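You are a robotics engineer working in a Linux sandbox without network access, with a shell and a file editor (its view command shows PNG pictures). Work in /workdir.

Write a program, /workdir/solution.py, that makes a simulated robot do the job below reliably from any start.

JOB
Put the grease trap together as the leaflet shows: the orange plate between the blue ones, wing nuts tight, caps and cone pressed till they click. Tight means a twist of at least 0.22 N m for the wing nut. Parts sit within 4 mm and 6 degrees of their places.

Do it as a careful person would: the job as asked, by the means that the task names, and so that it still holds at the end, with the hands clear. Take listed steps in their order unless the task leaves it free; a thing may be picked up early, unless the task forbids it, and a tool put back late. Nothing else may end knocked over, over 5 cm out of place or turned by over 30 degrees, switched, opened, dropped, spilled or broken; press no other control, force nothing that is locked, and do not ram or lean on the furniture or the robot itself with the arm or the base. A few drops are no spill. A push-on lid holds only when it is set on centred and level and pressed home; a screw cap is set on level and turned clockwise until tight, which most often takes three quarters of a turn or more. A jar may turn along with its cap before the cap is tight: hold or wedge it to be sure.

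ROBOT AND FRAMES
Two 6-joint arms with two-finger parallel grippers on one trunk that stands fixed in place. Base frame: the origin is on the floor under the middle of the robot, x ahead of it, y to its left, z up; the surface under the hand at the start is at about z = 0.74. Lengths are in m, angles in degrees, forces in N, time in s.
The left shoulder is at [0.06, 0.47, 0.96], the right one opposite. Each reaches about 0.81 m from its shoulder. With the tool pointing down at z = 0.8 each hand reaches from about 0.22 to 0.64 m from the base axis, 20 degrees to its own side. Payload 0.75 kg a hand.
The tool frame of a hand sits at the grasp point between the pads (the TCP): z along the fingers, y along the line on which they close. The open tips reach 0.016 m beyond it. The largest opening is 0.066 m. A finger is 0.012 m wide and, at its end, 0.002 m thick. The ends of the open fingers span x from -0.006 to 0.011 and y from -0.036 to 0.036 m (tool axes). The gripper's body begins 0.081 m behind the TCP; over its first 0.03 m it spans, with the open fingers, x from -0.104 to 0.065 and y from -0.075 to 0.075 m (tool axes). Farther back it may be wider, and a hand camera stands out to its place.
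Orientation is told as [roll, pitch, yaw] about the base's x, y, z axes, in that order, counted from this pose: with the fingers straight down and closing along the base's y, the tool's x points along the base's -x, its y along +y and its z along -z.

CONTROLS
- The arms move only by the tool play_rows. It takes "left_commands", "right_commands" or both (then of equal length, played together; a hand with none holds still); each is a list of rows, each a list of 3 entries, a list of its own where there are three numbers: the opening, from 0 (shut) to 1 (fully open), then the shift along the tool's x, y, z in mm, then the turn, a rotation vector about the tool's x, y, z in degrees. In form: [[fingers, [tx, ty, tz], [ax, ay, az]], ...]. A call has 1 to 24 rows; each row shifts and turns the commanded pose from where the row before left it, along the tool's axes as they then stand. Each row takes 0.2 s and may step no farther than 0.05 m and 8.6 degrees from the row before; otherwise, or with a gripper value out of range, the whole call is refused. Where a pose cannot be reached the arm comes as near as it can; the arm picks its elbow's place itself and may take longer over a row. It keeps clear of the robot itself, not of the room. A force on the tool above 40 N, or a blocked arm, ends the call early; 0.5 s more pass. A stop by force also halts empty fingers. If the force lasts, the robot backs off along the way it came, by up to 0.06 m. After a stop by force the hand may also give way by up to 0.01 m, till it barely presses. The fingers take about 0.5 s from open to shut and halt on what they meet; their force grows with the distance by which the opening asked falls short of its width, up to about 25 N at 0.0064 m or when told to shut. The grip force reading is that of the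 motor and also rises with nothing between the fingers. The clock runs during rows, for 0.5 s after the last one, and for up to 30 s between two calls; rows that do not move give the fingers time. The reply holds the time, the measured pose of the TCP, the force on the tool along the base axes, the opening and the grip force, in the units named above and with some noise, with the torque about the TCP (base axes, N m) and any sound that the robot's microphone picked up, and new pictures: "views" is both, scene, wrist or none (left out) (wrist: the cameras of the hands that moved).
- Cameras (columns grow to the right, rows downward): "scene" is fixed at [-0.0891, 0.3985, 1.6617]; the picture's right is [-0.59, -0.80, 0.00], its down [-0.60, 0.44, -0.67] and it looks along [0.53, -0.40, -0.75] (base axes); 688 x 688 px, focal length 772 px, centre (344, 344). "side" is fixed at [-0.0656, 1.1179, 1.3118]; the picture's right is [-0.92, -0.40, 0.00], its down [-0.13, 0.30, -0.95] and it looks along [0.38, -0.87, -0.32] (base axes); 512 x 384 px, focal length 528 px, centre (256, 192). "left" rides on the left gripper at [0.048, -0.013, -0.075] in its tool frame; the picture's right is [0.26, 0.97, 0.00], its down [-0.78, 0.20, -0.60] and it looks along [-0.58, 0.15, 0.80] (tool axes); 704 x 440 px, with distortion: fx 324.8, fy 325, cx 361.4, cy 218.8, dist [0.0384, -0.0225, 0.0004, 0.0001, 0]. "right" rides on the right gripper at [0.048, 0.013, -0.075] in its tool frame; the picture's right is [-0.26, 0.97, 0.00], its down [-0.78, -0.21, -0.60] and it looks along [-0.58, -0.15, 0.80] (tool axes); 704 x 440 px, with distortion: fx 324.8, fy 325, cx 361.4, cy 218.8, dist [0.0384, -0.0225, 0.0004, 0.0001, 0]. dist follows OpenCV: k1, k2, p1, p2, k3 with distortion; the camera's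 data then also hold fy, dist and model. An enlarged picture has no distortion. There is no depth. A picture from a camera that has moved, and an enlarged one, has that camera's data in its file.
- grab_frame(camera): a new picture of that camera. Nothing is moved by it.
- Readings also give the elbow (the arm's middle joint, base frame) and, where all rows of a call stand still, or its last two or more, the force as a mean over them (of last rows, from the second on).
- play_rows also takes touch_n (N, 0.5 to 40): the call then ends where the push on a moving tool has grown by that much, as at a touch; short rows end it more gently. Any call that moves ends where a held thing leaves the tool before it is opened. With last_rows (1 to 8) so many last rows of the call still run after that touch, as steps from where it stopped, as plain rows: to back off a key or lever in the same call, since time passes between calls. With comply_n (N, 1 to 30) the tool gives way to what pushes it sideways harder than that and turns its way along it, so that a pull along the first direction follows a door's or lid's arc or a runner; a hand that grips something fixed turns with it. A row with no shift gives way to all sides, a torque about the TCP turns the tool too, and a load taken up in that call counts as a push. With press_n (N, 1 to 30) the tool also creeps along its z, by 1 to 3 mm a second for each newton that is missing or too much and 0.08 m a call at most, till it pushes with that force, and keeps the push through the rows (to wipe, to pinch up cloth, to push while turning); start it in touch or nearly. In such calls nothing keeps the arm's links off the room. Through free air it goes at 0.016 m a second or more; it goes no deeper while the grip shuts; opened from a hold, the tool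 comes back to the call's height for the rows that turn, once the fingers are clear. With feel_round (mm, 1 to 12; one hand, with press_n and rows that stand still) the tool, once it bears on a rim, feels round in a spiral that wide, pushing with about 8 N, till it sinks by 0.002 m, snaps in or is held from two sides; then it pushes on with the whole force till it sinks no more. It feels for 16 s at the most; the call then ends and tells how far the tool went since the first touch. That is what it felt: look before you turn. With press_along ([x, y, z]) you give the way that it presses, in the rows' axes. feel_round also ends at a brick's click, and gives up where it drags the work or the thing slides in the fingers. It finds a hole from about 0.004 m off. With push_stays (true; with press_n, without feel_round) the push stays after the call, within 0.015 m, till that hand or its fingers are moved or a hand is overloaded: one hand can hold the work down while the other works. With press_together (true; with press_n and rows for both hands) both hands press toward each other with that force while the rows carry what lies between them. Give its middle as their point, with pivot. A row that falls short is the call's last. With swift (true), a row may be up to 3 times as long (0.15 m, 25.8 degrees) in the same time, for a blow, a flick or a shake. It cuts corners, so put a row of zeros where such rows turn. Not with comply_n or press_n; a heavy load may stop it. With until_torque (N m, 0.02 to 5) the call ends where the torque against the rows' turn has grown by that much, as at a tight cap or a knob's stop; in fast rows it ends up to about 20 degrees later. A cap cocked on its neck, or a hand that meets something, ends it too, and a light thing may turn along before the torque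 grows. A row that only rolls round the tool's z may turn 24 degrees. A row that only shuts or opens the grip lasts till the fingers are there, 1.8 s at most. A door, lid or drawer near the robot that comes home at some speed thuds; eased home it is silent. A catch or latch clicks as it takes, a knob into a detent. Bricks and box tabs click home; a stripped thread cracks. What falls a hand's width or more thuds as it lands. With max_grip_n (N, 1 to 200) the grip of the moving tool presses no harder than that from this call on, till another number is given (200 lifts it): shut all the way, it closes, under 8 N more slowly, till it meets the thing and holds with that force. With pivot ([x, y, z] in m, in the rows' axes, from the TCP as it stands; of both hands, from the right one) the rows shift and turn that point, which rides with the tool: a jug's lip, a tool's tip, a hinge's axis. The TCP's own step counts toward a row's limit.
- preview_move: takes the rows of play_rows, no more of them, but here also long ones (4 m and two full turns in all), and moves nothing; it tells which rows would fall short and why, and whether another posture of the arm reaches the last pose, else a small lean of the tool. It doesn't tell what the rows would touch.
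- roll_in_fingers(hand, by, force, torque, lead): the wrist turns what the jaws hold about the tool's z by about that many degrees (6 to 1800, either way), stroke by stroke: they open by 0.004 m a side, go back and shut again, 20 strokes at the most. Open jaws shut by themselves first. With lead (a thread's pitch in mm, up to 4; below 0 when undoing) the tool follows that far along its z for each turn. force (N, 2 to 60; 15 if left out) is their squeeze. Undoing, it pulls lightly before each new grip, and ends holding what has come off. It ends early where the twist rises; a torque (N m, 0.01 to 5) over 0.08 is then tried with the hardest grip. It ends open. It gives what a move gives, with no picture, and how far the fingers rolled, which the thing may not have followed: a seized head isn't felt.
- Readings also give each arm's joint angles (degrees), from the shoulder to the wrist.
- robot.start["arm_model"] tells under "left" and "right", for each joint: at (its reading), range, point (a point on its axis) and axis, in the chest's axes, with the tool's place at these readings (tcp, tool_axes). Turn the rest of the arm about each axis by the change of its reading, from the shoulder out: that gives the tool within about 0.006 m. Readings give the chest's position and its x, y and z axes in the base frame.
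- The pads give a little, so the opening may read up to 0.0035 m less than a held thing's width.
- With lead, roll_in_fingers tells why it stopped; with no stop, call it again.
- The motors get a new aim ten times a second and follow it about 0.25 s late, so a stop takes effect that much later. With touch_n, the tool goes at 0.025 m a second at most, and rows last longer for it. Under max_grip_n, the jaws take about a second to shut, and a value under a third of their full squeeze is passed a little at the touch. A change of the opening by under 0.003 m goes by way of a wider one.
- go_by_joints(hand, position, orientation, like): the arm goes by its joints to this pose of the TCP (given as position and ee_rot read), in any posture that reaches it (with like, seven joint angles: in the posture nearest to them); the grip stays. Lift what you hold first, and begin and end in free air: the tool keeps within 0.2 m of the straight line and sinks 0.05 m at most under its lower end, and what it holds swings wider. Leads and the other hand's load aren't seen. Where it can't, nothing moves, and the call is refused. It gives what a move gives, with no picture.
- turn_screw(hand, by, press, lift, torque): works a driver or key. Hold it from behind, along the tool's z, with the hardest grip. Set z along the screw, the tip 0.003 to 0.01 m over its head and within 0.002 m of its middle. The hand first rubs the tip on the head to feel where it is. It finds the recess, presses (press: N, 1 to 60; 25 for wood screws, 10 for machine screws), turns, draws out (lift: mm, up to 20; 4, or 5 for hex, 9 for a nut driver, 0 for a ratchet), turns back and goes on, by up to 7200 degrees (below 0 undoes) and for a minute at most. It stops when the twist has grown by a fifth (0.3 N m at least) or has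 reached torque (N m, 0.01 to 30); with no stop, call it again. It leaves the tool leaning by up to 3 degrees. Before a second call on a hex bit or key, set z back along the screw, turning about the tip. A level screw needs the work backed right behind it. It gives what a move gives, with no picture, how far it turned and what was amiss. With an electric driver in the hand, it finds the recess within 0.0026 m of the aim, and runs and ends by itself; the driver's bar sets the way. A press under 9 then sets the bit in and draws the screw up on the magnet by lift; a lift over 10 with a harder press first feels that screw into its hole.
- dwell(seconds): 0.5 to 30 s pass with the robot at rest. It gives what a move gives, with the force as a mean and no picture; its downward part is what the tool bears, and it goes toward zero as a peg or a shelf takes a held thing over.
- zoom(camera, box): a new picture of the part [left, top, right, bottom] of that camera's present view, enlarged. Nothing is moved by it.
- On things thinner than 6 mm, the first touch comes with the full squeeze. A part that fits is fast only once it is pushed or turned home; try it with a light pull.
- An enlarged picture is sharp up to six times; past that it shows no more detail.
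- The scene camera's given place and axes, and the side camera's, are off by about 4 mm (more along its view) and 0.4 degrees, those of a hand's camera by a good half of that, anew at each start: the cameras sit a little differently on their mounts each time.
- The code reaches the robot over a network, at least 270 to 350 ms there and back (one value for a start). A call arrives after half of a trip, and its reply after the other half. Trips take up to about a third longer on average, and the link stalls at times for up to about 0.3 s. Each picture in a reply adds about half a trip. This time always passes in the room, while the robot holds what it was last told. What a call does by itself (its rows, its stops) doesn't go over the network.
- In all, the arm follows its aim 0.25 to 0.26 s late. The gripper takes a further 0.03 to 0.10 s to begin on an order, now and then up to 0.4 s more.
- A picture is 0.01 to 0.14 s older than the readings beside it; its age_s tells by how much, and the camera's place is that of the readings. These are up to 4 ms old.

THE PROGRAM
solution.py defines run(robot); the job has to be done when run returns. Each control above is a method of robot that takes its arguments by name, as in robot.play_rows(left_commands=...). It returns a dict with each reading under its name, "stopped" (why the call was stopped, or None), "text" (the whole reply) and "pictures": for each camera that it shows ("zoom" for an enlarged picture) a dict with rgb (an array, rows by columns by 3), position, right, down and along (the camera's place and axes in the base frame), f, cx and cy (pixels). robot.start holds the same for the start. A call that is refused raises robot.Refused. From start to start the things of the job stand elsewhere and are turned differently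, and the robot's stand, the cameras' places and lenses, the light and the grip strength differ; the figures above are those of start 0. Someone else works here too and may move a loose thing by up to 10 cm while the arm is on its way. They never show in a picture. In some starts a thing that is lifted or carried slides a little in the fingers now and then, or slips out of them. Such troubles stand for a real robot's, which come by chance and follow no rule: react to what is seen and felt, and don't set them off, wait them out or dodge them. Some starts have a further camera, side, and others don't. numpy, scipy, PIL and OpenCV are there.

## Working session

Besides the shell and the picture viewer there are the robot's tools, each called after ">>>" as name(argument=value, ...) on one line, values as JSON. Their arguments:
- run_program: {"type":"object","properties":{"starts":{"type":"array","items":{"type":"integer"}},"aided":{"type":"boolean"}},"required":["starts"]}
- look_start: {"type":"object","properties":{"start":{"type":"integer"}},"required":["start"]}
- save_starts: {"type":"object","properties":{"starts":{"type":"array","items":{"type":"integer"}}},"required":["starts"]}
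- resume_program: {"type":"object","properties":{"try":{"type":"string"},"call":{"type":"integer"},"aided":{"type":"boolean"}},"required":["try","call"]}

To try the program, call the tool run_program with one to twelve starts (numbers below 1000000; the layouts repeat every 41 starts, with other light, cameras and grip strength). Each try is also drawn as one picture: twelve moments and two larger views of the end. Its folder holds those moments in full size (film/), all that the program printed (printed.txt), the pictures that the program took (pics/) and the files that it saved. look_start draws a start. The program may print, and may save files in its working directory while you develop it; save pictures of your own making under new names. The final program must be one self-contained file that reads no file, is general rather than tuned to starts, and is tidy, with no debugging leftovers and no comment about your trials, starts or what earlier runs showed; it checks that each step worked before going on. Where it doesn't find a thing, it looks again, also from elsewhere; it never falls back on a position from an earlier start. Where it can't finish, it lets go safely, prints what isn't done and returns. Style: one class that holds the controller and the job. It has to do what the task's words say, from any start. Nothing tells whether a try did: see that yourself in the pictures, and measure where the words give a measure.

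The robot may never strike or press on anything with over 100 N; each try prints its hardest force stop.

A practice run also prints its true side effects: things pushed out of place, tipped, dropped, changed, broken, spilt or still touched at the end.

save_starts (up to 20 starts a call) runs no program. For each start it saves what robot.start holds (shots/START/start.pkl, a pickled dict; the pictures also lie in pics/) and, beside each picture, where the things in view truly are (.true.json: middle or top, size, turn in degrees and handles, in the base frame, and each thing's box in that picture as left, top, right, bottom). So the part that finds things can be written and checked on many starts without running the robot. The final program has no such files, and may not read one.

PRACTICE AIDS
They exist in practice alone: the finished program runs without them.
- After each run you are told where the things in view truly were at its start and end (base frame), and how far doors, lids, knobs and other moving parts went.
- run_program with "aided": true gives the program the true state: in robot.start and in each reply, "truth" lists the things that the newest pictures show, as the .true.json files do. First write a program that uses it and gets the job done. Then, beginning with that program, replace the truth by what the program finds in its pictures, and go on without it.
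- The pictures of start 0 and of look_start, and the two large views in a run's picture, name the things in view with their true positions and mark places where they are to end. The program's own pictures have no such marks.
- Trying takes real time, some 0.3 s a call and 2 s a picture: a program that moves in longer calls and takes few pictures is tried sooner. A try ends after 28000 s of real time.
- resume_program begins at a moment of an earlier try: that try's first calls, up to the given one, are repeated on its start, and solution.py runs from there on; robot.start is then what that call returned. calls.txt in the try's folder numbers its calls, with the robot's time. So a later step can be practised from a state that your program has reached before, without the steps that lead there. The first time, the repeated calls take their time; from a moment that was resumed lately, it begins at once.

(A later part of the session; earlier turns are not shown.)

```bash
cd /workdir; cat src/0_head.py src/a_geometry.py src/b_arm.py src/c_mesh.py
```

```text
"""Puts the grease trap together with two soft arms and their cameras."""
import math
from functools import lru_cache
from itertools import islice
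from types import SimpleNamespace as Record

import cv2
import numpy as np
from scipy.linalg import block_diag
from scipy.spatial import ConvexHull, cKDTree
from scipy.spatial.transform import Rotation

BENCH = 0.74
NOTHING, STEEL, GREY, WHITE, BLACK, YELLOW, BLUE, ORANGE, GREEN, RED, WOOD, PAPER = range(12)
PAINTS = np.array([(125, 125, 127), (125, 125, 123), (120, 120, 125), (230, 230, 226), (38, 38, 38),
                   (215, 175, 35), (50, 100, 190), (215, 100, 35), (60, 120, 75), (230, 55, 45), (140, 105, 65),
                   (215, 208, 195)], np.float32)


# ---------------------------------------------------------------- rigid motions

def rx(deg):
    c, s = math.cos(math.radians(deg)), math.sin(math.radians(deg))
    return np.array([[1, 0, 0], [0, c, -s], [0, s, c]])


def ry(deg):
    c, s = math.cos(math.radians(deg)), math.sin(math.radians(deg))
    return np.array([[c, 0, s], [0, 1, 0], [-s, 0, c]])


def rz(deg):
    c, s = math.cos(math.radians(deg)), math.sin(math.radians(deg))
    return np.array([[c, -s, 0], [s, c, 0], [0, 0, 1]])


def frame(at=(0, 0, 0), axes=None):
    T = np.eye(4)
    T[:3, 3] = at
    if axes is not None:
        T[:3, :3] = axes
    return T


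def inv(T):
    return frame(-T[:3, :3].T @ T[:3, 3], T[:3, :3].T)


def apply(T, points):
    return np.asarray(points, float) @ T[:3, :3].T + T[:3, 3]


def shifted(T, by):
    return frame(T[:3, 3] + by, T[:3, :3])


def lifted(T, by):
    return shifted(T, [0, 0, by])


def distance(A, B):
    return float(np.linalg.norm(A[:3, 3] - B[:3, 3]))


def rotation(vector):
    return cv2.Rodrigues(np.asarray(vector, float))[0]


def turn_of(R):
    return Rotation.from_matrix(R).as_rotvec()


def twist(step, pivot):
    """The motion that shifts by step[:3] and turns by step[3:] (radians) about the pivot."""
    R = rotation(step[3:])
    return frame(pivot - R @ pivot + step[:3], R)


def difference(A, B):
    """The shift and turn (radians), in base axes, that bring B onto A."""
    return np.r_[A[:3, 3] - B[:3, 3], turn_of(A[:3, :3] @ B[:3, :3].T)]


def blend(A, B, share):
    return twist(difference(B, A) * share, A[:3, 3]) @ A


def eased(count):
    """Shares up to 1 that start and end gently."""
    return 0.5 - 0.5 * np.cos(np.pi * np.arange(1, count + 1) / count)


def level_pose(seen, local):
    """The pose on the bench that brings two local points nearest to where they are seen."""
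    seen, local = np.array(seen), np.array(local)
    turn = rz(np.degrees(math.atan2(*(seen[1] - seen[0])[1::-1]) - math.atan2(*(local[1] - local[0])[1::-1])))
    return frame([*(seen.mean(0) - turn @ local.mean(0))[:2], BENCH], turn)


def heading(T):
    return math.degrees(math.atan2(T[1, 0], T[0, 0]))


def lean_of(T):
    return math.degrees(math.acos(np.clip(T[2, 2], -1, 1)))


def wrap(deg, period=360.0):
    return (deg + period / 2) % period - period / 2


def spread(shift, turn):
    """Standard deviations of a pose (m, degrees; one number or one per axis) as a 6 x 6 root."""
    return np.diag(np.r_[np.broadcast_to(shift, 3), np.radians(np.broadcast_to(turn, 3))])


def carried(pose, pivot):
    """Turns a small shift and turn in a pose's own frame into one in base axes about the pivot."""
    R = pose[:3, :3]
    return np.block([[R, np.cross(np.eye(3), pose[:3, 3] - pivot) @ R], [np.zeros((3, 3)), R]])
# ---------------------------------------------------------------- the arms

HANDS = ("left", "right")
SIDE = {"left": 1, "right": -1}
OTHER = {"left": "right", "right": "left"}
SHOULDER = {"left": np.array([0.06, 0.47, 0.96]), "right": np.array([0.06, -0.47, 0.96])}
UPPER_ARM, FOREARM, HAND_LENGTH, REACH, WIDEST = np.array([0.06, 0, 0.3]), 0.3, 0.1997, 0.597, 0.066
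LIMITS = np.array([(-170, 170), (-100, 68), (4, 172), (-170, 170), (12, 123), (-171, 171)])
STIFFNESS = np.array([43, 265, 227, 10.4, 37, 10.4])
SLUGGISH = np.array([0, 0, 0, 2.5, 0, 0])
DOWN = np.diag([-1.0, 1, -1])
FLANGE = ry(90)
LOCAL_ERROR = spread(0.0008, 0.15)


def chain(hand, q):
    """The tool's pose at these joint angles (degrees), and a point on and the direction of each axis."""
    waist = rz(q[0])
    upper = waist @ ry(q[1])
    fore = upper @ ry(q[2] - 90)
    rolled = fore @ rx(q[3])
    bent = rolled @ ry(q[4])
    shoulder = SHOULDER[hand]
    elbow = shoulder + upper @ UPPER_ARM
    wrist = elbow + fore[:, 0] * FOREARM
    return Record(tool=frame(wrist + bent[:, 0] * HAND_LENGTH, bent @ rx(q[5]) @ FLANGE), links=(upper, fore, rolled),
                  points=np.array([shoulder, shoulder, elbow, elbow, wrist, wrist]),
                  axes=np.array([waist[:, 2], upper[:, 1], fore[:, 1], fore[:, 0], bent[:, 1], bent[:, 0]]))


def wrist_of(hand, tool):
    return tool[:3, 3] - tool[:3, 2] * HAND_LENGTH - SHOULDER[hand]


def joints_for(hand, tool):
    """Joint angles with the elbow up; the arm is stretched toward a pose that lies too far."""
    wrist, upper = wrist_of(hand, tool), np.linalg.norm(UPPER_ARM)
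    bend = math.acos(np.clip((wrist @ wrist - upper ** 2 - FOREARM ** 2) / (2 * upper * FOREARM), -1, 1))
    crook = math.atan2(UPPER_ARM[0], UPPER_ARM[2])
    lift = (math.atan2(math.hypot(wrist[0], wrist[1]), wrist[2]) - crook
            - math.atan2(FOREARM * math.sin(bend), upper + FOREARM * math.cos(bend)))
    waist, lift, bend = np.degrees([math.atan2(wrist[1], wrist[0]), lift, bend + crook])
    M = (rz(waist) @ ry(lift + bend - 90)).T @ tool[:3, :3] @ FLANGE.T
    return np.r_[waist, lift, bend, np.degrees([math.atan2(M[1, 0], -M[2, 0]), math.acos(np.clip(M[0, 0], -1, 1)),
                                                math.atan2(M[0, 1], M[0, 2])])]


def jacobian(arm):
    return np.c_[np.cross(arm.axes, arm.tool[:3, 3] - arm.points), arm.axes].T


def weight_torques(arm):
    """Rough torques (N m) that the arm's own weight puts on its joints."""
    masses = ((8, (arm.points[1] + arm.points[2]) / 2, 2), (7, (arm.points[2] + arm.points[4]) / 2, 3),
              (9, apply(arm.tool, [-0.015, 0, -0.1]), 6))
    return sum(np.sum(arm.axes * np.cross(at - arm.points, [0, 0, -weight]), 1) * (np.arange(6) < carried)
               for weight, at, carried in masses)


def attitude(azimuth, tilt=0.0):
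    """Tool axes with the fingers closing level, across `azimuth`, and their tips swung out along it."""
    return rz(azimuth) @ ry(-tilt) @ DOWN


def drawn_in(hand, tool, reach=0.603):
    """The pose, drawn level toward the shoulder if it lies too far."""
    wrist = wrist_of(hand, tool)
    far, most = math.hypot(wrist[0], wrist[1]), math.sqrt(max(reach ** 2 - wrist[2] ** 2, 0.01))
    return shifted(tool, wrist * [1, 1, 0] * min(most / far - 1, 0))


def corners(x, y, z):
    return np.array([(a, b, c) for a in x for b in y for c in z]) / 1000


BLADE = np.vstack([corners((-27.5, 24.4), (7, 33), [-59]), corners((-1.3, 8.7), (0, 0.8), [16.5])])


def finger_pieces(opening):
    """Both fingers as convex pieces in the tool's frame: the blades first, then their roots."""
    knuckle = np.vstack([corners([17.6 + 10 * math.cos(a)], (7, 27), [-48.8 + 10 * math.sin(a)])
                         for a in np.radians(np.arange(-30, 151, 30))])
    return [(piece + [0, opening / 2, 0]) * [1, k, 1]
            for piece in (BLADE, knuckle, corners((-28, 21.5), (7, 27), (-74, -48))) for k in (1, -1)]


def body_pieces(hand):
    """The gripper's rail, its two camera housings and its motor, in the tool's frame."""
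    return [corners((-33, 33), (-75, 75), (-112, -78)), corners((-108, -30), (-26, 26), (-145, -85)),
            corners((28, 68), np.array([-35, 9]) * SIDE[hand], (-108, -66)), corners((-32, 32), (-34, 34), (-220, -110))]


def link_pieces(arm):
    """The upper arm and forearm as boxes in the base frame."""
    upper, fore, rolled = arm.links
    return [apply(frame(arm.points[1], upper), corners((-30, 30), (-55, 55), (-90, 330))),
            apply(frame(arm.points[2], upper), corners((-90, 30), (-55, 55), (-32, 32))),
            apply(frame(arm.points[2], fore), corners((-25, 200), (-52, 52), (-30, 30))),
            apply(frame(arm.points[4], rolled), corners((-120, 20), (-36, 36), (-28, 28)))]
# ---------------------------------------------------------------- meshes (given in mm)

def loft(rings, paint):
    """A closed solid through rings of points that run anticlockwise about the way they are stacked."""
    rings = np.array(rings, float) / 1000
    m, n = rings.shape[:2]
    faces = []
    for i in range(m - 1):
        for j in range(n):
            a, b = i * n + j, i * n + (j + 1) % n
            faces += [(a, b, b + n), (a, b + n, a + n)]
    top = (m - 1) * n
    for j in range(1, n - 1):
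        faces += [(0, j + 1, j), (top, top + j, top + j + 1)]
    return rings.reshape(-1, 3), np.array(faces), paint


def prism(outline, axis, low, high, paint):
    """A convex outline over the two axes that follow `axis`, drawn out along it."""
    outline = np.array(outline, float)
    if cv2.contourArea(outline.astype(np.float32), True) < 0:
        outline = outline[::-1]
    rings = [np.roll(np.c_[np.full(len(outline), h), outline], axis, 1) for h in sorted((low, high))]
    return loft(rings, paint)


def slab(x, y, z, paint):
    return prism([(x[0], y[0]), (x[1], y[0]), (x[1], y[1]), (x[0], y[1])], 2, *z, paint)


def lathe(profile, paint, x=0.0, sides=32):
    """A round solid about an upright axis; the (radius, height) profile runs up outside, down inside."""
    a = np.arange(sides) * 2 * np.pi / sides
    return loft([np.c_[x + r * np.cos(a), r * np.sin(a), np.full(sides, z)] for r, z in profile], paint)


def tub(profile, paint):
    """A box with round corners through (half length, half width, corner radius, height) rings."""
    a = np.radians(np.repeat([0, 90, 180, 270], 4) + np.tile([0, 30, 60, 90], 4))
    sx, sy = np.repeat([1, -1, -1, 1], 4), np.repeat([1, 1, -1, -1], 4)
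    return loft([np.c_[sx * (x - r) + r * np.cos(a), sy * (y - r) + r * np.sin(a), np.full(16, z)]
                 for x, y, r, z in profile], paint)


def surface(points, faces, step):
    """Points spread over triangles, about `step` apart."""
    corner = points[faces]
    area = np.linalg.norm(np.cross(corner[:, 1] - corner[:, 0], corner[:, 2] - corner[:, 0]), axis=1) / 2
    corner = np.repeat(corner, (4 * area / step ** 2).astype(int) + 2, 0)
    shares = np.random.default_rng(0).dirichlet([0.7] * 3, len(corner))
    cloud = np.vstack([points, np.einsum("nk,nkc->nc", shares, corner)])
    return cloud[np.unique(np.rint(cloud / step).astype(int) @ [1, 2000, 2000 ** 2], return_index=True)[1]]


def mesh(*solids):
    """Joins solids, and lists their edges with the two faces that meet in each."""
    starts = np.cumsum([0] + [len(s[0]) for s in solids])
    points = np.vstack([s[0] for s in solids])
    faces = np.vstack([s[1] + k for s, k in zip(solids, starts)])
    paints = np.concatenate([np.full(len(s[1]), s[2]) for s in solids])
    corner = points[faces]
    normals = np.cross(corner[:, 1] - corner[:, 0], corner[:, 2] - corner[:, 0])
    normals /= np.linalg.norm(normals, axis=1, keepdims=True) + 1e-15
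    ends = np.sort(np.stack([faces, np.roll(faces, -1, 1)], 2).reshape(-1, 2), 1)
    order = np.lexsort(ends.T)
    ends, beside = ends[order][::2], (order // 3).reshape(-1, 2)
    bend = np.sum(normals[beside[:, 0]] * normals[beside[:, 1]], 1)
    real = bend < 0.9999
    return Record(points=points, faces=faces, paints=paints, normals=normals,
                  ends=ends[real], beside=beside[real], sharp=bend[real] < 0.8,
                  low=points.min(0), high=points.max(0), radius=np.linalg.norm(points[:, :2], axis=1).max(),
                  cloud=surface(points, faces, 0.01), tree=cKDTree(surface(points, faces, 0.002)))
```

```bash
cd /workdir; cat src/d_parts.py src/e_vision.py src/e_where.py
```

```text
# ---------------------------------------------------------------- the parts (mm, origin under the middle)

SLOTS = {"baffle in": -45, "weir": 5, "baffle out": 55}
RIM, FLOOR, LEDGE, STUD, SOCKET, INLET = 119, 9.5, 44.5, 152, 98, -93


def tank_mesh():
    bead = [(132.5 + 1.5 * math.cos(a), 73.5 + 1.5 * math.cos(a), 2.5 + 1.5 * math.cos(a), 117.2 + 1.5 * math.sin(a))
            for a in np.radians(np.arange(0, 181, 36))]
    spout = [(15 * math.cos(a), 31.5 + 15 * math.sin(a)) for a in np.radians(np.arange(0, 360, 18))]
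    solids = [tub([(133, 74, 3, 0), (134, 75, 4, 1), *bead, (131, 72, 1, FLOOR)], STEEL),
              lathe([(21, FLOOR), (21, 31), (18.8, 31), (16.4, 28.6), (16.4, 10)], WHITE, SOCKET),
              slab((-115, 115), (-75.1, -74), (56.4, 92.7), PAPER), prism(spout, 0, 134, 163, STEEL)]
    for k in (-1, 1):
        solids += [slab((134 * k, 167.8 * k), (-29.8, 29.8), (116, RIM), STEEL),
                   lathe([(3.4, RIM), (3.4, 136.4), (2.4, 137.4)], STEEL, STUD * k, 12),
                   slab((-131, -53.5), (59.5 * k, 72 * k), (40.6, LEDGE), STEEL)]
        solids += [prism([(FLOOR, x + 2.3 * m), (108.6, x + 2.3 * m), (115.2, x + 5.9 * m), (115.2, x + 8.5 * m),
                          (FLOOR, x + 8.5 * m)], 1, 65 * k, 72 * k, STEEL) for x in SLOTS.values() for m in (-1, 1)]
    return mesh(*solids)


def collars():
    return [lathe([(13, 4), (13, 15.5), (8.5, 15.5), (8.5, 4.1)], GREEN, SOCKET),
            lathe([(20.2, 4), (20.2, 17.5), (18, 17.5), (16.5, 15.8), (16.5, 4.1)], GREEN, INLET)]


def plate_mesh(paint, *panes):
    return mesh(slab((-5.7, 5.7), (-20.6, 20.6), (85.5, 105), paint),
                *[slab((-1.5, 1.5), y, z, paint) for y, z in panes])


def nut_mesh():
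    wing = [(2, 8.5), (12.6, 20.8), (22, 20.5), (23.8, 15.4), (14, 6.9)]
    return mesh(lathe([(9.5, 0), (9.5, 15), (4.2, 15), (4.2, 1)], BLACK, sides=24),
                *[prism([(z, x * k) for z, x in wing], 1, -2.7, 2.7, BLACK) for k in (-1, 1)])


def open_fingers_mesh():
    rings = BLADE.reshape(2, 4, 3)[:, [0, 2, 3, 1]] * 1000 + [0, WIDEST * 500, 0]
    return mesh(loft(rings, BLACK), loft(rings[:, ::-1] * [1, -1, 1], BLACK))


OPEN_FINGERS = open_fingers_mesh()
SHAPES = {
    "tank": tank_mesh(),
    "lid": mesh(slab((-168, 168), (-77, 77), (0, 4), GREEN), slab((-34.8, 34.8), (-6.7, 6.7), (4, 31), GREEN),
                *collars()),
    "basket": mesh(tub([(35.8, 68.8, 5, 0), (35.8, 68.8, 5, 58), (33.4, 66.4, 2, 58), (33.4, 66.4, 2, 3)], YELLOW),
                   slab((-34, 34), (-6, 6), (50, 65.5), YELLOW)),
    "baffle": plate_mesh(BLUE, ((-70.7, 70.7), (25, 104.8)), ((-70.7, -57), (0, 25)), ((57, 70.7), (0, 25))),
    "weir": plate_mesh(ORANGE, ((-70.6, 70.6), (0, 70)), ((-70.6, -56.6), (70, 105)), ((56.6, 70.6), (70, 105)),
                       ((-20, 20), (70, 85.5))),
    "pipe": mesh(lathe([(14.8, 0), (16, 1.2), (16, 68), (19.6, 68), (19.6, 73), (16, 73), (16, 83.8), (14.8, 85),
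                        (12.4, 85), (12.4, 1)], WHITE)),
    "cap": mesh(lathe([(20.4, 0), (20.4, 15), (19.1, 16.3)], RED)),
    "vent": mesh(lathe([(18.1, 0), (18.1, 15), (16.2, 16.9)], BLACK)),
    "cone": mesh(lathe([(14.6, 0), (15.8, 1.2), (15.8, 24.4), (26, 37.5), (26, 56), (22.5, 56), (22.5, 38.5),
                        (12, 24.4), (12, 1)], GREY)),
    "nut": nut_mesh(),
    "rack": mesh(slab((-80, 80), (-75, 75), (0, 7.5), WOOD),
                 *[slab((x + 2 * m, x + 8 * m), (52 * k, 74 * k), (7.5, 54.5), WOOD)
                   for x in (-55, 0, 55) for m in (-1, 1) for k in (-1, 1)]),
}
RACK_SLOTS = [frame([x, 0, 0.008]) for x in (0.055, 0, -0.055)]


def joined(*bodies):
    return mesh(*[(apply(pose, shape.points), shape.faces, shape.paints) for shape, pose in bodies])
# ---------------------------------------------------------------- pictures

SIGHT_ERROR = spread(0.00015, 0.06)


def view_of(picture):
    """A picture without distortion, as log colours, with its camera's pose and lens."""
    axes = np.column_stack([picture["right"], picture["down"], picture["along"]])
    rgb = np.ascontiguousarray(picture["rgb"])
    return Record(rgb=rgb, smooth=cv2.GaussianBlur(rgb.astype(np.float32), (0, 0), 0.8),
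                  pose=frame(picture["position"], Rotation.from_matrix(axes).as_matrix()),
                  f=float(picture["f"]), centre=np.array([picture["cx"], picture["cy"]]) - 0.5,
                  size=np.array(rgb.shape[1::-1]), blind=np.zeros(rgb.shape[:2], np.uint8))


def project(view, points):
    local = apply(inv(view.pose), points)
    return local[..., :2] / np.maximum(local[..., 2:], 1e-3) * view.f + view.centre


def blot(view, pieces, margin):
    """Marks as blind what lies behind convex pieces, given by their corners."""
    cover = np.zeros_like(view.blind)
    for corners in pieces:
        depth = apply(inv(view.pose), corners)[:, 2] - 0.004
        i, j = np.nonzero((depth[:, None] > 0) & (depth <= 0))
        cuts = corners[i] + (corners[j] - corners[i]) * (depth[i] / (depth[i] - depth[j]))[:, None]
        if depth.max() > 0:
            pixels = np.clip(project(view, np.vstack([corners[depth > 0], cuts])), -3e4, 3e4)
            cv2.fillConvexPoly(cover, cv2.convexHull(np.rint(pixels).astype(np.int32)), 1)
    view.blind |= cv2.dilate(cover, np.ones((2 * margin + 1,) * 2, np.uint8))


def ground(view, pixel, height):
    """Where the ray through a pixel meets a level plane."""
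    ray = view.pose[:3, :3] @ np.r_[(np.asarray(pixel) - view.centre) / view.f, 1]
    return view.pose[:3, 3] + ray * (height - view.pose[2, 3]) / min(ray[2], -1e-3)


def cast(view, bodies, pixels):
    """Depth, paint, normal and body of the first surface behind each pixel."""
    rays = np.c_[(pixels - view.centre) / view.f, np.ones(len(pixels))].astype(np.float32)
    hit = Record(depth=np.full(len(rays), np.inf), paint=np.full(len(rays), NOTHING),
                 normal=np.zeros((len(rays), 3)), body=np.full(len(rays), -1))
    for number, (shape, pose) in enumerate(bodies):
        T = inv(view.pose) @ pose
        points = apply(T, shape.points)
        near = np.arange(len(rays))
        if points[:, 2].min() > 0:
            flat = points[:, :2] / points[:, 2:]
            near = near[((rays[:, :2] >= flat.min(0)) & (rays[:, :2] <= flat.max(0))).all(1)]
        if not len(near):
            continue
        corner = points[shape.faces]
        sides = np.cross(corner, np.roll(corner, -1, 1))
        volume = np.sum(sides[:, 0] * corner[:, 2], 1)
        front = np.flatnonzero(volume < 0)
        sides = sides[front]
        planes = sides.astype(np.float32)
        inside = rays[near] @ planes[:, 0].T <= 0
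        inside &= rays[near] @ planes[:, 1].T <= 0
        i, j = np.nonzero(inside)
        i = near[i]
        third = np.sum(rays[i] * planes[j, 2], 1) <= 0
        i, j = i[third], j[third]
        depth = volume[front[j]] / np.minimum(np.sum(rays[i] * sides[j].sum(1), 1), -1e-15)
        order = np.argsort(-depth)
        order = order[depth[order] < hit.depth[i[order]]]
        i, face = i[order], front[j[order]]
        hit.depth[i], hit.paint[i], hit.body[i] = depth[order], shape.paints[face], number
        hit.normal[i] = shape.normals[face] @ T[:3, :3].T
    return hit


def contour(view, shape, pose, others=(), count=500):
    """Points on the edges of a shape that the view shows, with the paint on either side."""
    points = apply(pose, shape.points)
    eye = view.pose[:3, 3]
    normals = shape.normals @ pose[:3, :3].T
    facing = np.sum(normals * (eye - points[shape.faces[:, 0]]), 1) > 0
    one, two = facing[shape.beside].T
    depth = (points - eye) @ view.pose[:3, 2]
    edges = np.flatnonzero(((one != two) | (one & shape.sharp)) & (depth[shape.ends].min(1) > 0.01))
    a, b = (project(view, points[shape.ends[edges, k]]) for k in (0, 1))
    length = np.linalg.norm(b - a, axis=1) + 1e-9
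    shown = length * ((np.maximum(a, b) > 0) & (np.minimum(a, b) < view.size)).all(1)
    total = np.cumsum(shown)
    marks = np.arange(1.0, total[-1] if len(total) else 0, max(3.0, np.minimum(shown, 700).sum() / (2 * count)))
    k = np.searchsorted(total, marks)
    share = (total[k] - marks) / length[k]
    ends = shape.ends[edges[k]]
    share = share / depth[ends[:, 1]] / (share / depth[ends[:, 1]] + (1 - share) / depth[ends[:, 0]])
    at = points[ends[:, 0]] + share[:, None] * (points[ends[:, 1]] - points[ends[:, 0]])
    pixel, across = project(view, at), (b - a)[k, ::-1] * [1, -1] / length[k, None]
    within = np.flatnonzero(((pixel > 4) & (pixel < view.size - 5)).all(1))
    within = within[view.blind[tuple(pixel[within].astype(int).T[::-1])] == 0]
    at, pixel, across, ends, share = (v[within] for v in (at, pixel, across, ends, share))
    hit = cast(view, [(shape, pose), *others], np.vstack([pixel - 0.6 * across, pixel + 0.6 * across]))
    n, own = len(at), (at - eye) @ view.pose[:3, 2]
    depth, paint, body = hit.depth.reshape(2, n), hit.paint.reshape(2, n), hit.body.reshape(2, n)
    slack = 0.0005 + 4 * own / view.f
    seen = (depth > own - slack).all(0) & (body == 0).any(0)
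    flush = ((np.sum(hit.normal[:n] * hit.normal[n:], 1) > 0.9) & (paint[0] == paint[1])
             & (depth < own + 3 * slack).all(0))
    keep = seen & ~flush
    return Record(at=at[keep], pixel=pixel[keep], across=across[keep], paint=paint[:, keep],
                  ends=ends[keep], share=share[keep])


def colours(rgb):
    """Log brightness and two log colour ratios."""
    r, g, b = np.moveaxis(np.log(np.asarray(rgb, np.float32) + 12), -1, 0)
    return np.stack([np.log(np.sum(rgb, -1) / 3 + 12), (r - g) * 0.707, (r + g - 2 * b) * 0.408], -1)


def crossings(view, line, reach):
    """For each contour point, the offsets (px) and merits of the picture's edges that cross its normal."""
    steps = np.arange(-reach - 2, reach + 3, dtype=np.float32)
    along = line.across[:, ::-1] * [1, -1]
    rgb = 0
    for side in (-2, 0, 2):
        grid = (line.pixel + side * along)[:, None] + steps[None, :, None] * line.across[:, None]
        rgb = rgb + cv2.remap(view.smooth, grid.astype(np.float32), None, cv2.INTER_LINEAR,
                              borderMode=cv2.BORDER_REPLICATE) / 3
    slope, level = rgb[:, 2:] - rgb[:, :-2], (rgb[:, 2:] + rgb[:, :-2]) / 2
    change = colours(level + slope / 2) - colours(level - slope / 2)
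    expected = colours(PAINTS[line.paint[1]]) - colours(PAINTS[line.paint[0]])
    hue = np.linalg.norm(expected[:, 1:], axis=1)[:, None]
    tint = np.maximum(np.einsum("nlc,nc->nl", change[..., 1:], expected[:, 1:]) / (hue + 1e-6), 0)
    light = change[..., 0]
    grey = np.where(np.abs(expected[:, :1]) > 0.45, np.maximum(light * np.sign(expected[:, :1]), 0), np.abs(light))
    strength = np.where(hue > 0.25, tint + np.minimum(np.abs(light), 3 * tint), grey)
    steepness = np.linalg.norm(slope, axis=2)
    low, mid, high = steepness[:, :-2], steepness[:, 1:-1], steepness[:, 2:]
    merit = np.where((mid > low) & (mid >= high), strength[:, 1:-1], 0)
    grid = (line.pixel[:, None] + steps[None, 2:-2, None] * line.across[:, None]).astype(np.float32)
    merit[cv2.remap(view.blind, grid, None, cv2.INTER_NEAREST) > 0] = 0
    offset = steps[2:-2] + np.clip((high - low) / (2 * (2 * mid - low - high) + 1e-9), -0.5, 0.5)
    merit = merit ** 2 / (merit ** 2 + np.where(hue > 0.25, 0.15, 0.07) ** 2)
    return offset, merit


def leverage(view, line, pivot):
    """Pixels that each contour point moves along its normal for a shift and turn about the pivot."""
    local = apply(inv(view.pose), line.at)
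    pull = np.c_[line.across, -np.sum(line.across * local[:, :2], 1) / local[:, 2]] * view.f / local[:, 2:]
    pull = pull @ view.pose[:3, :3].T
    return np.c_[pull, np.cross(line.at - pivot, pull)]


def scatter_search(gain, merit, start, width):
    """The best of many trial steps, drawn ever closer round the leading ones."""
    random = np.random.default_rng(0)
    pick = np.linspace(0, len(gain) - 1, min(len(gain), 350)).astype(int)
    gain, reach = gain[pick], merit.shape[1] // 2
    trials = random.standard_normal((2500, len(start))) * width
    trials[0] = 0
    scale = max(np.sqrt(np.mean(np.sum(gain ** 2, 1))) * width, 1.0)
    shape = np.linalg.cholesky(np.linalg.inv(gain.T @ gain / len(gain) + np.eye(len(start)) * (scale / width) ** 2 / 9))
    for blur in np.geomspace(max(scale / 5, 1.5), 1.2, 5):
        span = int(2.5 * blur)
        table = np.zeros((len(pick), 2 * (reach + span) + 3), np.float32)
        for k in range(-span, span + 1):
            part = table[:, 1 + span + k:1 + span + k + merit.shape[1]]
            np.maximum(part, merit[pick] * math.exp(-0.5 * (k / blur) ** 2), out=part)
        column = np.clip(np.rint(trials @ gain.T).astype(int) + reach + span + 1, 0, table.shape[1] - 1)
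        score = table[np.arange(len(pick)), column].mean(1) - 0.004 * np.sum((start + trials) ** 2, 1)
        best = trials[np.argsort(-score)[:40]]
        trials = np.vstack([best, np.repeat(best, 30, 0) + random.standard_normal((1200, len(start))) @ shape.T * blur * 0.7])
    return best[0]


def fit(views, shape, guess, root, others=(), pivot=None, rounds=3):
    """The pose near `guess` at which the shape's edges lie on those of the pictures.

    `root` is the root of the guess's covariance about the pivot. The result holds the pose, the share
    of edge points that found an edge (match), their number, and what the pictures tell (information).
    """
    pivot = guess[:3, 3] if pivot is None else pivot
    root = root[:, np.abs(root).sum(0) > 0]
    z = np.zeros(root.shape[1])
    result = Record(pose=guess, match=0.0, count=0, information=np.zeros((6, 6)), step=np.zeros(6))
    for stage in range(rounds):
        pose = twist(root @ z, pivot) @ guess
        lines = [(v, contour(v, shape, pose, others)) for v in views]
        lines = [(v, line) for v, line in lines if len(line.at)]
        if sum(len(line.at) for _, line in lines) < 12:
            return result
        lever = np.vstack([leverage(v, line, pivot + root[:3] @ z) for v, line in lines])
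        gain = lever @ root
        width = 1.0 if stage == 0 else 0.25
        search = stage < rounds - 1
        reach = int(np.clip(2.6 * width * np.sqrt(np.mean(np.sum(gain ** 2, 1))), 6, 110)) if search else 6
        offset, merit = (np.vstack(v) for v in zip(*[crossings(v, line, reach) for v, line in lines]))
        step = scatter_search(gain, merit, z, width) if search else np.zeros_like(z)
        rows = np.arange(len(gain))
        for blur in (2.0, 1.6, 1.3, 1.1, 1.0, 1.0):
            miss = offset - (gain @ step)[:, None]
            vote = merit * np.exp(-0.5 * (miss / (1.3 * blur)) ** 2)
            best = vote.argmax(1)
            weight = vote[rows, best] / (0.6 ** 2 * max(1.0, len(gain) / 100))
            normal = gain.T * weight @ gain + np.eye(len(z))
            step = step + np.linalg.solve(normal, gain.T @ (weight * miss[rows, best]) - (z + step))
        z = z + step
        result = Record(pose=twist(root @ z, pivot) @ guess, match=float(vote[rows, best].mean()), count=len(gain),
                        information=lever.T * weight @ lever, step=root @ z)
    return result

# ---------------------------------------------------------------- searching a picture

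WORK_AREA = np.array([[0.18, -0.85], [0.9, 0.75]])


def area_grid(area, step, height=BENCH):
    spots = np.mgrid[area[0, 0]:area[1, 0]:step, area[0, 1]:area[1, 1]:step].reshape(2, -1).T
    return np.c_[spots, np.full(len(spots), height)]


def sample(view, table, points, layer=None):
    """What a table over the picture's pixels holds at these points; its frame stands for all outside."""
    column, row = np.moveaxis(np.clip(project(view, points) + 0.5, 0, view.size - 1).astype(np.int32), -1, 0)
    return table[row, column] if layer is None else table[layer, row, column]


def unseen(view):
    mask = np.ones(view.blind.shape, bool)
    mask[2:-2, 2:-2] = view.blind[2:-2, 2:-2] > 0
    return mask


def paint_tables(view):
    """How well each pixel suits each paint, judged against the colour of the bench."""
    colour = colours(view.smooth)
    spots = area_grid(np.array([[0.3, -0.55], [0.7, 0.55]]), 0.01)
    bench = sample(view, colour, spots)[~sample(view, unseen(view), spots)]
    bench = bench[np.linalg.norm(bench[:, 1:], axis=1) < 0.25]
    colour = colour - (np.median(bench, 0) if len(bench) > 20 else colours(PAINTS[NOTHING]))
    tables = []
    for paint, (light, *tint) in enumerate(colours(PAINTS) - colours(PAINTS[NOTHING])):
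        depth = np.linalg.norm(tint)
        share = np.clip(colour[..., 1:] @ tint / (depth ** 2 + 1e-6), 0.55, 1.5)[..., None]
        table = np.exp(-np.sum((colour[..., 1:] - share * tint) ** 2, -1) / (0.09 + 0.15 * depth) ** 2)
        if depth < 0.2 and abs(light) > 0.3:
            table *= np.clip(colour[..., 0] / (0.35 * light) * 0.8 + 0.2, 0, 1)
        tables.append(np.where(unseen(view), 0.4, table))
    return np.array(tables, np.float32)


def edge_tables(view, tolerance):
    """For eight directions, how much of an edge runs across each within so many pixels of each pixel."""
    colour = colours(view.smooth).astype(np.float32)
    gx, gy = (cv2.Sobel(colour, cv2.CV_32F, *order, scale=0.25) for order in ((1, 0), (0, 1)))
    difference_, product = np.sum(gx * gx - gy * gy, -1), np.sum(2 * gx * gy, -1)
    power = np.hypot(difference_, product)
    steepness, angle = np.sqrt(power), np.arctan2(product, difference_)
    ridge = steepness > 0.75 * cv2.dilate(steepness, np.ones((3, 3)))
    strength = ridge * power / (power + 0.06 ** 2)
    disc = cv2.getStructuringElement(cv2.MORPH_ELLIPSE, (2 * tolerance + 1,) * 2)
    tables = np.array([cv2.GaussianBlur(cv2.dilate(strength * np.maximum(np.cos(angle - k * np.pi / 4), 0) ** 2, disc),
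                                        (0, 0), 0.4 * tolerance) for k in range(8)])
    return np.where(unseen(view), 0.2, tables - 0.35 * np.roll(tables, 4, 0)).astype(np.float32)


def template(shape, pose, eye, edges=70, patches=24):
    """Edge points with their directions and surface points with their paints, as seen from an eye on the x axis."""
    middle = apply(pose, (shape.low + shape.high) / 2)
    along = (middle - eye) / np.linalg.norm(middle - eye)
    view = Record(pose=frame(eye, np.c_[[0, 1, 0], np.cross(along, [0, 1, 0]), along]), centre=np.full(2, 150.0),
                  f=min(np.linalg.norm(middle - eye) * 230 / np.linalg.norm(shape.high - shape.low), 3000),
                  size=np.full(2, 300), blind=np.zeros((300, 300), np.uint8))
    line = contour(view, shape, pose, count=150)
    pick = np.linspace(0, len(line.at) - 1, edges).astype(int)
    tangent = np.diff(apply(pose, shape.points)[line.ends[pick]], axis=1)[:, 0]
    pixels = np.random.default_rng(0).uniform(30, 270, (400, 2))
    hit = cast(view, [(shape, pose)], pixels)
    rarity = 1 / np.sqrt(np.bincount(hit.paint)[hit.paint])
    chosen = np.argsort(-(hit.body == 0).astype(float) * rarity * np.linspace(1, 0, len(pixels)))[:patches]
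    chosen = chosen[hit.body[chosen] == 0]
    rays = np.c_[(pixels[chosen] - view.centre) / view.f, np.ones(len(chosen))]
    return Record(at=line.at[pick], tangent=tangent / np.linalg.norm(tangent, axis=1, keepdims=True),
                  patches=apply(view.pose, rays * hit.depth[chosen, None]), paints=hit.paint[chosen])


def search(view, shape, period, area=WORK_AREA, rest=np.eye(4), count=4):
    """The likeliest poses of a shape that lies on the bench as `rest` says and repeats every `period` degrees."""
    step = float(np.clip(0.09 * shape.radius, 0.003, 0.011))
    spots = area_grid(area, step)
    spots = spots[~sample(view, unseen(view), spots + [0, 0, shape.high[2] / 2])]
    if not len(spots):
        return []
    toward = view.pose[:3, 3] - spots
    span = np.hypot(toward[:, 0], toward[:, 1])
    depth = np.median(toward @ -view.pose[:3, 2])
    paints, edges = paint_tables(view), edge_tables(view, max(int(0.75 * step * view.f / depth), 1))
    facing = (toward[:, 0] + 1j * toward[:, 1]) / span

    def placed(points, which):
        flat = facing[which, None] * (points[:, 0] + 1j * points[:, 1])
        return spots[which, None] + np.stack([flat.real, flat.imag, np.broadcast_to(points[:, 2], flat.shape)], -1)

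    found = []
    bands = np.arctan2(toward[:, 2], span) // 0.4
    for band in np.unique(bands):
        which = np.flatnonzero(bands == band)
        eye = np.array([np.median(span[which]), 0, toward[0, 2]])
        for turn in np.linspace(0, period, max(int(math.radians(period) * shape.radius / step / 1.5), 1), endpoint=False):
            pattern = template(shape, frame(axes=rz(turn)) @ rest, eye)
            colour = sample(view, paints, placed(pattern.patches, which), pattern.paints).mean(1)
            likely = colour > max(0.35, 0.7 * colour.max())
            at = placed(pattern.at, which[likely])
            run = project(view, placed(pattern.at + 0.002 * pattern.tangent, which[likely])) - project(view, at)
            layer = np.rint(np.arctan2(run[..., 0], -run[..., 1]) * 8 / np.pi).astype(int) % 8
            score = sample(view, edges, at, layer).mean(1) * colour[likely]
            found += [(score[k], which[likely][k], turn) for k in np.argsort(-score)[:60]]
    best = []
    for score, k, turn in sorted(found, reverse=True):
        pose = frame(spots[k], rz(np.degrees(np.angle(facing[k])) + turn)) @ rest
        if len(best) < count and all(distance(pose, other.pose) > 0.6 * shape.radius for other in best):
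            best.append(Record(pose=pose, score=score))
    return best
```

```bash
cd /workdir; cat src/f_plan.py
```

```text
# ---------------------------------------------------------------- grips and seats (mm)

PAD = np.array([0.0035, 0, 0.01])
TIPS = BLADE[4:]
GRIP_ERROR = spread([0.001, 0.0004, 0.001], [0.7, 2.0, 0.7])
GAP_TO_TAKE, GAP_TO_LEAVE = 0.007, 0.004
TILTS = (0, 10, 20, 28, 35, 42, 49, -10, -20, -28, -35)
ROUND, ALONG_X, ALONG_Y = range(0, 360, 15), (0, 180), (90, 270)
IN_END, OUT_END = -1, 1


def grip_at(tips, azimuth, tilt, back=0):
    """The tool's pose for pads that close on a part's upright axis, or `back` of it, with the tips that low."""
    height = tips + 6.5 * math.cos(math.radians(tilt)) + 5.5 * abs(math.sin(math.radians(tilt)))
    return frame(rz(azimuth) @ [-back, 0, height] / 1000, attitude(azimuth, tilt)) @ frame(-PAD)


def grips(width, tips, azimuths, back=0, cost=0.0, alike=True):
    """Families of grips, one for each tilt; the part's symmetry makes the members of a family alike."""
    return [Record(width=width / 1000, cost=cost, grips=[grip_at(tips, a, t, back * np.sign(t)) for a in group])
            for t in TILTS for group in ([azimuths] if alike else [[a] for a in azimuths])]


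def squared_up(place, grip):
    """A part's place in the hand once the pads have centred and turned it."""
    place = twist(np.r_[0, 0, 0, np.cross(place[:3, :3] @ grip[:3, 1], [0, 1, 0])], PAD) @ place
    return shifted(place, [0, -apply(place @ grip, PAD)[1], 0])


def kind(families, rise, entry, gate, turns=(0,), spare=()):
    """A part's grips, and the ways it may be laid down on the bench.

    It is free `rise` over the bench and `entry` over its seat; `gate` over its seat it begins to engage.
    """
    return Record(families=families, spare=list(spare), turns=turns,
                  rise=rise / 1000, entry=entry / 1000, gate=gate / 1000)


PLATE = kind(grips(11.4, 88, ALONG_Y) + grips(11.4, 88, ALONG_Y, 11, 0.4) + grips(11.4, 94.5, ALONG_Y, 11, 1.0), 60, 122, 109.5)
KINDS = {"baffle": PLATE, "weir": PLATE,
         "basket": kind(grips(12, 53, ALONG_X), 30, 87, 74.5, range(0, 180, 30)),
         "pipe": kind(grips(32, 74, ROUND), 30, 122, 21),
         "cap": kind(grips(40.8, 2.5, ROUND), 35, 50, 12),
         "lid": kind(grips(13.4, 10, ALONG_X, alike=False), 30, 32, 18.4, range(0, 360, 30)),
         "nut": kind(grips(19, 2.5, ALONG_X), 35, 28, 14.4, range(0, 180, 15), grips(41.6, 9, ALONG_Y, cost=1.5)),
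         "cone": kind(grips(52, 39, ROUND), 30, 30, 13.5),
         "vent": kind(grips(36.2, 2.5, ROUND), 35, 28, 11.5)}


def seat(host, x, z, end, turns=(0,), tilt=55):
    """A part's place on its host, the end of the tank whose hand fits it, and how far that hand may lean."""
    return Record(host=host, end=end, tilt=tilt, places=[frame([x / 1000, 0, z / 1000], rz(turn)) for turn in turns])


SEATS = {"basket": seat("tank", -92.3, LEDGE, IN_END),
         "baffle in": seat("tank", SLOTS["baffle in"], FLOOR, IN_END),
         "baffle out": seat("tank", SLOTS["baffle out"], FLOOR, IN_END),
         "weir": seat("tank", SLOTS["weir"], FLOOR, IN_END),
         "pipe": seat("tank", SOCKET, 10, OUT_END),
         "cap": seat("pipe", 0, 73, OUT_END),
         "lid": seat("tank", 0, RIM, OUT_END),
         "nut in": seat("tank", -STUD, RIM + 4, IN_END, range(0, 180, 15), tilt=5),
         "nut out": seat("tank", STUD, RIM + 4, OUT_END, range(0, 180, 15), tilt=5),
         "cone": seat("lid", INLET, 4, OUT_END),
         "vent": seat("lid", SOCKET, 4, OUT_END)}


def kind_of(name):
    return KINDS[name.split()[0]]


def shape_of(name):
    return SHAPES[name.split()[0]]


def hand_at(end, tank):
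    return "left" if tank[1, 0] * end > 0 else "right"


def seats_of(name, layout):
    return [layout[SEATS[name].host] @ place for place in SEATS[name].places]


def built_up_to(name, layout):
    """The layout with all that precedes this part in its seat."""
    layout = dict(layout)
    for earlier in list(SEATS)[:list(SEATS).index(name)]:
        layout[earlier] = seats_of(earlier, layout)[0]
    return layout


def without(layout, *names):
    return {name: pose for name, pose in layout.items() if name not in names}


# ---------------------------------------------------------------- room for the arms

FAR, STAND_FRONT, STAND_TOP = 0.03, 0.175, 0.85


@lru_cache(None)
def hand_cloud(hand, millimetres):
    """Points on a hand with this opening, and the margin that each is to keep."""
    pieces = finger_pieces(millimetres / 1000) + body_pieces(hand)
    points = np.vstack([surface(piece, ConvexHull(piece).simplices, 0.005 if k < 2 else 0.012)
                        for k, piece in enumerate(pieces)])
    return points, np.clip(0.0027 - 0.04 * points[:, 2], 0.002, 0.008)


def gap_to(layout, points, margins, gap=FAR):
    """By how much points clear the things, beyond their margins."""
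    margins = np.broadcast_to(margins, len(points))
    low, high = points.min(0) - FAR, points.max(0) + FAR
    for name, pose in layout.items():
        shape = shape_of(name)
        if np.linalg.norm(pose[:3, 3] - np.clip(pose[:3, 3], low, high)) > math.hypot(shape.radius, shape.high[2]):
            continue
        local = apply(inv(pose), points)
        near = np.flatnonzero(np.abs(local - np.clip(local, shape.low, shape.high)).max(1) - margins < gap)
        if len(near):
            gap = min(gap, np.min(shape.tree.query(local[near], distance_upper_bound=FAR)[0] - margins[near]))
    return gap


def clearance(layout, hand, tool, opening, load=()):
    """The gap that a hand, its forearm and the points that it carries leave to the bench, stand and things."""
    points, margins = hand_cloud(hand, round(opening * 1000))
    points, margins = apply(tool, np.vstack([points, *load])), np.r_[margins, [0.002] * sum(map(len, load))]
    gap = min(FAR, np.min(points[:, 2] - BENCH - margins) + 0.008,
              np.min(np.maximum(points[:, 0] - STAND_FRONT, points[:, 2] - STAND_TOP) - margins))
    if np.min(points[:, 2] - BENCH - margins) < -0.0005:
        return -FAR
    arm = chain(hand, joints_for(hand, tool))
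    forearm = np.linspace(arm.points[2], arm.points[4], 16) - [0, 0, 0.04]
    return gap_to(layout, forearm, 0.0, gap_to(layout, points, margins, gap))


def strain(hand, tool):
    """How awkward a pose is for the arm; infinite where it can't take it."""
    reach = np.linalg.norm(wrist_of(hand, tool))
    if reach > REACH or tool[2, 2] > -0.55:
        return math.inf
    q = joints_for(hand, tool)
    slack = np.min(np.minimum(q - LIMITS[:, 0], LIMITS[:, 1] - q))
    if slack < 0:
        return math.inf
    return ((max(reach - 0.55, 0) / 0.04) ** 2 + (max(15 - slack, 0) / 15) ** 2 + (q[3] / 70) ** 2
            + 0.3 * (q[5] / 100) ** 2 + (max(35 - q[4], 0) / 20) ** 2 + 3 * (1 + tool[2, 2]))


def crowding(gap):
    return 1.5 * max(1 - gap / 0.008, 0) ** 2 if gap > 0 else math.inf


def wide_for(width):
    return min(width + 2 * GAP_TO_TAKE, WIDEST)


def best_grip(layout, hand, poses, grips, opening, rise, limit):
    """The best way to have a part at one of these poses in one of these grips, if it costs under the limit."""
    best, options = None, []
    for pose in poses:
        for grip in grips:
            tool = pose @ grip
            cost = strain(hand, lifted(tool, rise))
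            if cost < limit:
                options.append(Record(cost=max(cost, strain(hand, tool)), tool=tool, grip=grip))
    for option in sorted(options, key=lambda o: o.cost):
        if option.cost >= limit:
            break
        cost = option.cost + crowding(clearance(layout, hand, option.tool, opening))
        if cost < limit and clearance(layout, hand, lifted(option.tool, 0.035), opening) > 0:
            best, limit, option.cost = option, cost, cost
    return best


def plan_transfer(layout, name, hand, goals, seated=False):
    """One grip in which the hand can both take the part and set it down at one of the goals, or None."""
    part, rest, best, limit = kind_of(name), without(layout, name), None, 10.0
    for family in part.families if seated else part.families + part.spare:
        if seated and -family.grips[0][2, 2] < math.cos(math.radians(SEATS[name].tilt)):
            continue
        wide = wide_for(family.width)
        take = best_grip(rest, hand, [layout[name]], family.grips, wide, part.rise, limit - family.cost)
        put = take and best_grip(rest, hand, goals, family.grips, family.width + 2 * GAP_TO_LEAVE,
                                 part.entry if seated else part.rise, limit - family.cost - take.cost)
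        if put and clearance({name: layout[name]}, hand, take.tool, wide) > 0:
            limit = family.cost + take.cost + put.cost
            best = Record(name=name, hand=hand, grip=take.grip, width=family.width, cost=limit,
                          goal=put.tool @ inv(take.grip))
    return best


def plan_fitting(layout, name):
    return plan_transfer(layout, name, hand_at(SEATS[name].end, layout["tank"]), seats_of(name, layout), True)


def can_fit(layout, name):
    """Whether the part can be fitted from where it lies, once its turn has come."""
    return plan_fitting(built_up_to(name, layout), name) is not None


def stretch(hand, A, B):
    """Poses from A to B by the joints, with the tool's lean going evenly from the one to the other."""
    qa, qb, poses = joints_for(hand, A), joints_for(hand, B), []
    count = int(max(distance(A, B) / 0.02, np.abs(qb - qa).max() / 4, abs(qb[0] - qa[0]) / 2.5)) + 1
    for share in np.arange(1, count + 1) / count:
        arm = chain(hand, qa + share * (qb - qa))
        up = arm.tool[:3, :3] @ (A[2, :3] + share * (B[2, :3] - A[2, :3]))
        poses.append(twist(np.r_[0, 0, 0, np.cross(up / np.linalg.norm(up), [0, 0, 1])], arm.points[4]) @ arm.tool)
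    q = np.array([qa] + [joints_for(hand, pose) for pose in poses])
    if np.abs(np.diff(q, axis=0)).max() > 9 or (q[1:-1] < LIMITS[:, 0]).any() or (q[1:-1] > LIMITS[:, 1]).any():
        return [chain(hand, qa + (qb - qa) * (k + 1) / count).tool for k in range(count)]
    return poses


def plan_route(layout, hand, start, goal, opening, load=()):
    """Legs of poses that lead from start to goal over the things, as low as leaves room, or None."""
    ends = [(pose, clearance(layout, hand, pose, opening, load)) for pose in (start, goal)]
    lowest, highest = sorted((start[2, 3], goal[2, 3]))
    heights = [z for z in (*(lowest + np.arange(0, 0.3, 0.03)), highest) if z < 1.16]

    def roomy(pose, room):
        wanted = min(room, *(gap - 0.003 + 0.15 * distance(pose, end) for end, gap in ends))
        return clearance(layout, hand, pose, opening, load) >= wanted

    for room, reach in ((0.018, REACH), (0.018, 0.5), (0.008, REACH), (0.008, 0.42)):
        for height in sorted(heights):
            above = [pose if height <= pose[2, 3] else drawn_in(hand, lifted(pose, height - pose[2, 3]), reach)
                     for pose in (start, goal)]
            stops = [start, *above, goal]
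            legs = [[A, *stretch(hand, A, B)] for A, B in zip(stops, stops[1:]) if A is not B]
            poses = [pose for leg in legs for pose in leg[1:]]
            if all(strain(hand, pose) < math.inf for pose in above if pose is not start) and \
                    all(roomy(pose, room) for pose in poses[::3] + poses[1::3] + poses[2::3]):
                return legs
    return None


def out_of_view(hand, view):
    """A pose high at the arm's own side in which it hides least of the bench."""
    bench = np.mgrid[0.3:0.75:0.02, -0.7:0.6:0.02, 0.77:0.8].reshape(3, -1).T
    column, row = np.rint(project(view, bench)).astype(int).T
    shown = (column >= 0) & (row >= 0) & (column < view.size[0]) & (row < view.size[1])
    weight = np.exp(-0.5 * (bench[shown, 1] / 0.35) ** 2)

    def hidden(tool):
        trial = Record(**vars(view) | {"blind": np.zeros_like(view.blind)})
        blot(trial, [apply(tool, piece) for piece in finger_pieces(WIDEST) + body_pieces(hand)]
             + link_pieces(chain(hand, joints_for(hand, tool))), 3)
        return trial.blind[row[shown], column[shown]] @ weight + 3 * abs(joints_for(hand, tool)[0]) / 90

    poses = [frame(SHOULDER[hand] + rz(turn) @ [reach, 0, up], attitude(turn))
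             for turn in SIDE[hand] * np.arange(20, 131, 15) for reach in (0.2, 0.27, 0.34) for up in (0.0, 0.06)]
    return min((pose for pose in poses if abs(pose[1, 3]) < 0.75 and strain(hand, pose) < 3), key=hidden)


# ---------------------------------------------------------------- bringing the work within reach

STATION, WALL = np.array([0.385, 0.02]), 0.003
RACKED = ("baffle in", "baffle out", "weir")


def plan_hold(layout, hand, way):
    """A pinch on the tank's near wall that the hand can keep all along the way, on its own half."""
    end, near = SIDE[hand] * np.sign(way[0][1, 0]), -np.sign(way[0][0, 1])
    holds = [shifted(grip_at(104, azimuth, tilt), [end * x, near * 0.0735, 0])
             for x in (0.08, 0.088, 0.096) for azimuth in ALONG_X for tilt in (*TILTS, 54)]
    options = [(max(strain(hand, lifted(pose @ grip, 0.025)) for pose in way[::len(way) - 1]), grip) for grip in holds
               if np.min(apply(grip, hand_cloud(hand, 17)[0])[:, 0] * end) > 0.012]
    best, limit = None, 8.0
    for cost, grip in sorted(options, key=lambda o: o[0]):
        if cost < limit:
            cost += crowding(min(clearance(layout | {"tank": pose}, hand, pose @ grip, wide_for(WALL)) for pose in way))
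        if cost < limit:
            best, limit = grip, cost
    return best


def plan_haul(layout, bench):
    """A way for the tank to where both arms can do their share, the pinches for it and the room that it takes."""
    start = layout["tank"]
    fixed = {name: pose for name, pose in layout.items() if name in ("rack", "lid", *RACKED)}
    spots = [np.array([x, y]) for x in np.arange(max(bench[0, 0] + 0.08, 0.29), 0.47, 0.015)
             for y in np.arange(-0.025, 0.07, 0.015)]
    spots.sort(key=lambda at: np.linalg.norm((at - STATION) * [1, 1.5]))
    tank = SHAPES["tank"].cloud
    for at in spots:
        station = frame([*at, BENCH], rz(90 * np.sign(start[1, 0])))
        for lag in (1, 2, 4):
            way = [blend(start, station, s) for s in np.linspace(0, 1, 9)]
            way = [shifted(pose, [0, (s ** lag - s) * (at[1] - start[1, 3]), 0])
                   for s, pose in zip(np.linspace(0, 1, 9), way)]
            swept = np.vstack([apply(pose, tank) for pose in way[2:]])
            if gap_to(fixed, swept, 0.014) < 0:
                continue
            holds = {hand: plan_hold(fixed, hand, way[::2]) for hand in HANDS}
            if any(hold is None for hold in holds.values()):
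                continue
            if not all(can_fit(fixed | {"tank": station}, name) for name in RACKED):
                break
            hands = [apply(pose @ holds[hand], hand_cloud(hand, 17)[0][::3]) for hand in HANDS for pose in way]
            return Record(way=way, holds=holds, swept=np.vstack([swept, *hands]))
    return None


def free_spots(layout, name, bench, keep_off, wish):
    """Lists of poses on the bench that leave a part room, spot by spot, the most wished for first."""
    points = np.vstack([apply(pose, shape_of(other).cloud) for other, pose in without(layout, name).items()] + keep_off)
    taken = cKDTree(points[points[:, 2] < BENCH + 0.125, :2])
    spots = np.mgrid[bench[0, 0]:bench[1, 0]:0.02, bench[0, 1]:bench[1, 1]:0.02].reshape(2, -1).T
    spots = spots[taken.query(spots)[0] > 0.04]
    cloud, turns = shape_of(name).cloud, kind_of(name).turns
    outline = np.vstack([cloud[ConvexHull(cloud[:, :2]).vertices[::2]], cloud[::len(cloud) // 25]])
    room = np.zeros((len(spots), len(turns)))
    for k, turn in enumerate(turns):
        covered = spots[:, None] + (outline @ rz(turn).T)[:, :2]
        inside = ((covered > bench[0] + 0.02) & (covered < bench[1] - 0.02)).all((1, 2))
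        room[inside, k] = np.minimum(taken.query(covered[inside], distance_upper_bound=0.09)[0].min(1), 0.09)
    cost = wish(spots) + 2 * (1 - room.max(1) / 0.09) ** 2
    chosen = []
    for k in np.argsort(cost):
        if room[k].max() > 0.025 and all(np.linalg.norm(spots[k] - at) > 0.035 for at in chosen):
            chosen.append(spots[k])
            yield [frame([*spots[k], BENCH], rz(turn)) for turn, own in zip(turns, room[k])
                   if own > max(0.025, room[k].max() - 0.02)]


def plan_staging(layout, name, bench, later, keep_off):
    """The next move that brings a part to a spot from which it can be fitted in the `later` layout."""
    hand = hand_at(SEATS[name].end, later["tank"])
    movers = [h for h in (hand, OTHER[hand]) if plan_transfer(layout, name, h, [lifted(layout[name], 0.001)])]
    both = layout | {"tank later": later["tank"]}

    def handy(spots):
        reach = np.linalg.norm(spots - SHOULDER[hand][:2], axis=1)
        return (np.maximum(np.abs(reach - 0.42) - 0.07, 0) / 0.06) ** 2 + np.linalg.norm(spots - layout[name][:2, 3], axis=1)

    def between(spots):
        return 15 * np.max([np.linalg.norm(spots - SHOULDER[h][:2], axis=1) for h in HANDS], 0)

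    for mover in movers:
        for goals in islice(free_spots(both, name, bench, keep_off, handy), 12):
            plan = plan_transfer(layout, name, mover, goals)
            if plan:
                after = later | {name: plan.goal}
                near = [n for n in SEATS if n in after and distance(after[n], plan.goal) < 0.2 and after[n][2, 3] < BENCH + 0.01]
                if all(can_fit(after, n) or (n != name and not can_fit(later, n)) for n in near):
                    return plan
    if movers == [OTHER[hand]]:
        for goals in islice(free_spots(layout, name, bench, [], between), 12):
            plan = plan_transfer(layout, name, OTHER[hand], goals)
            if plan and plan_transfer(layout | {name: plan.goal}, name, hand, [lifted(plan.goal, 0.001)]):
                return plan
    return None
```

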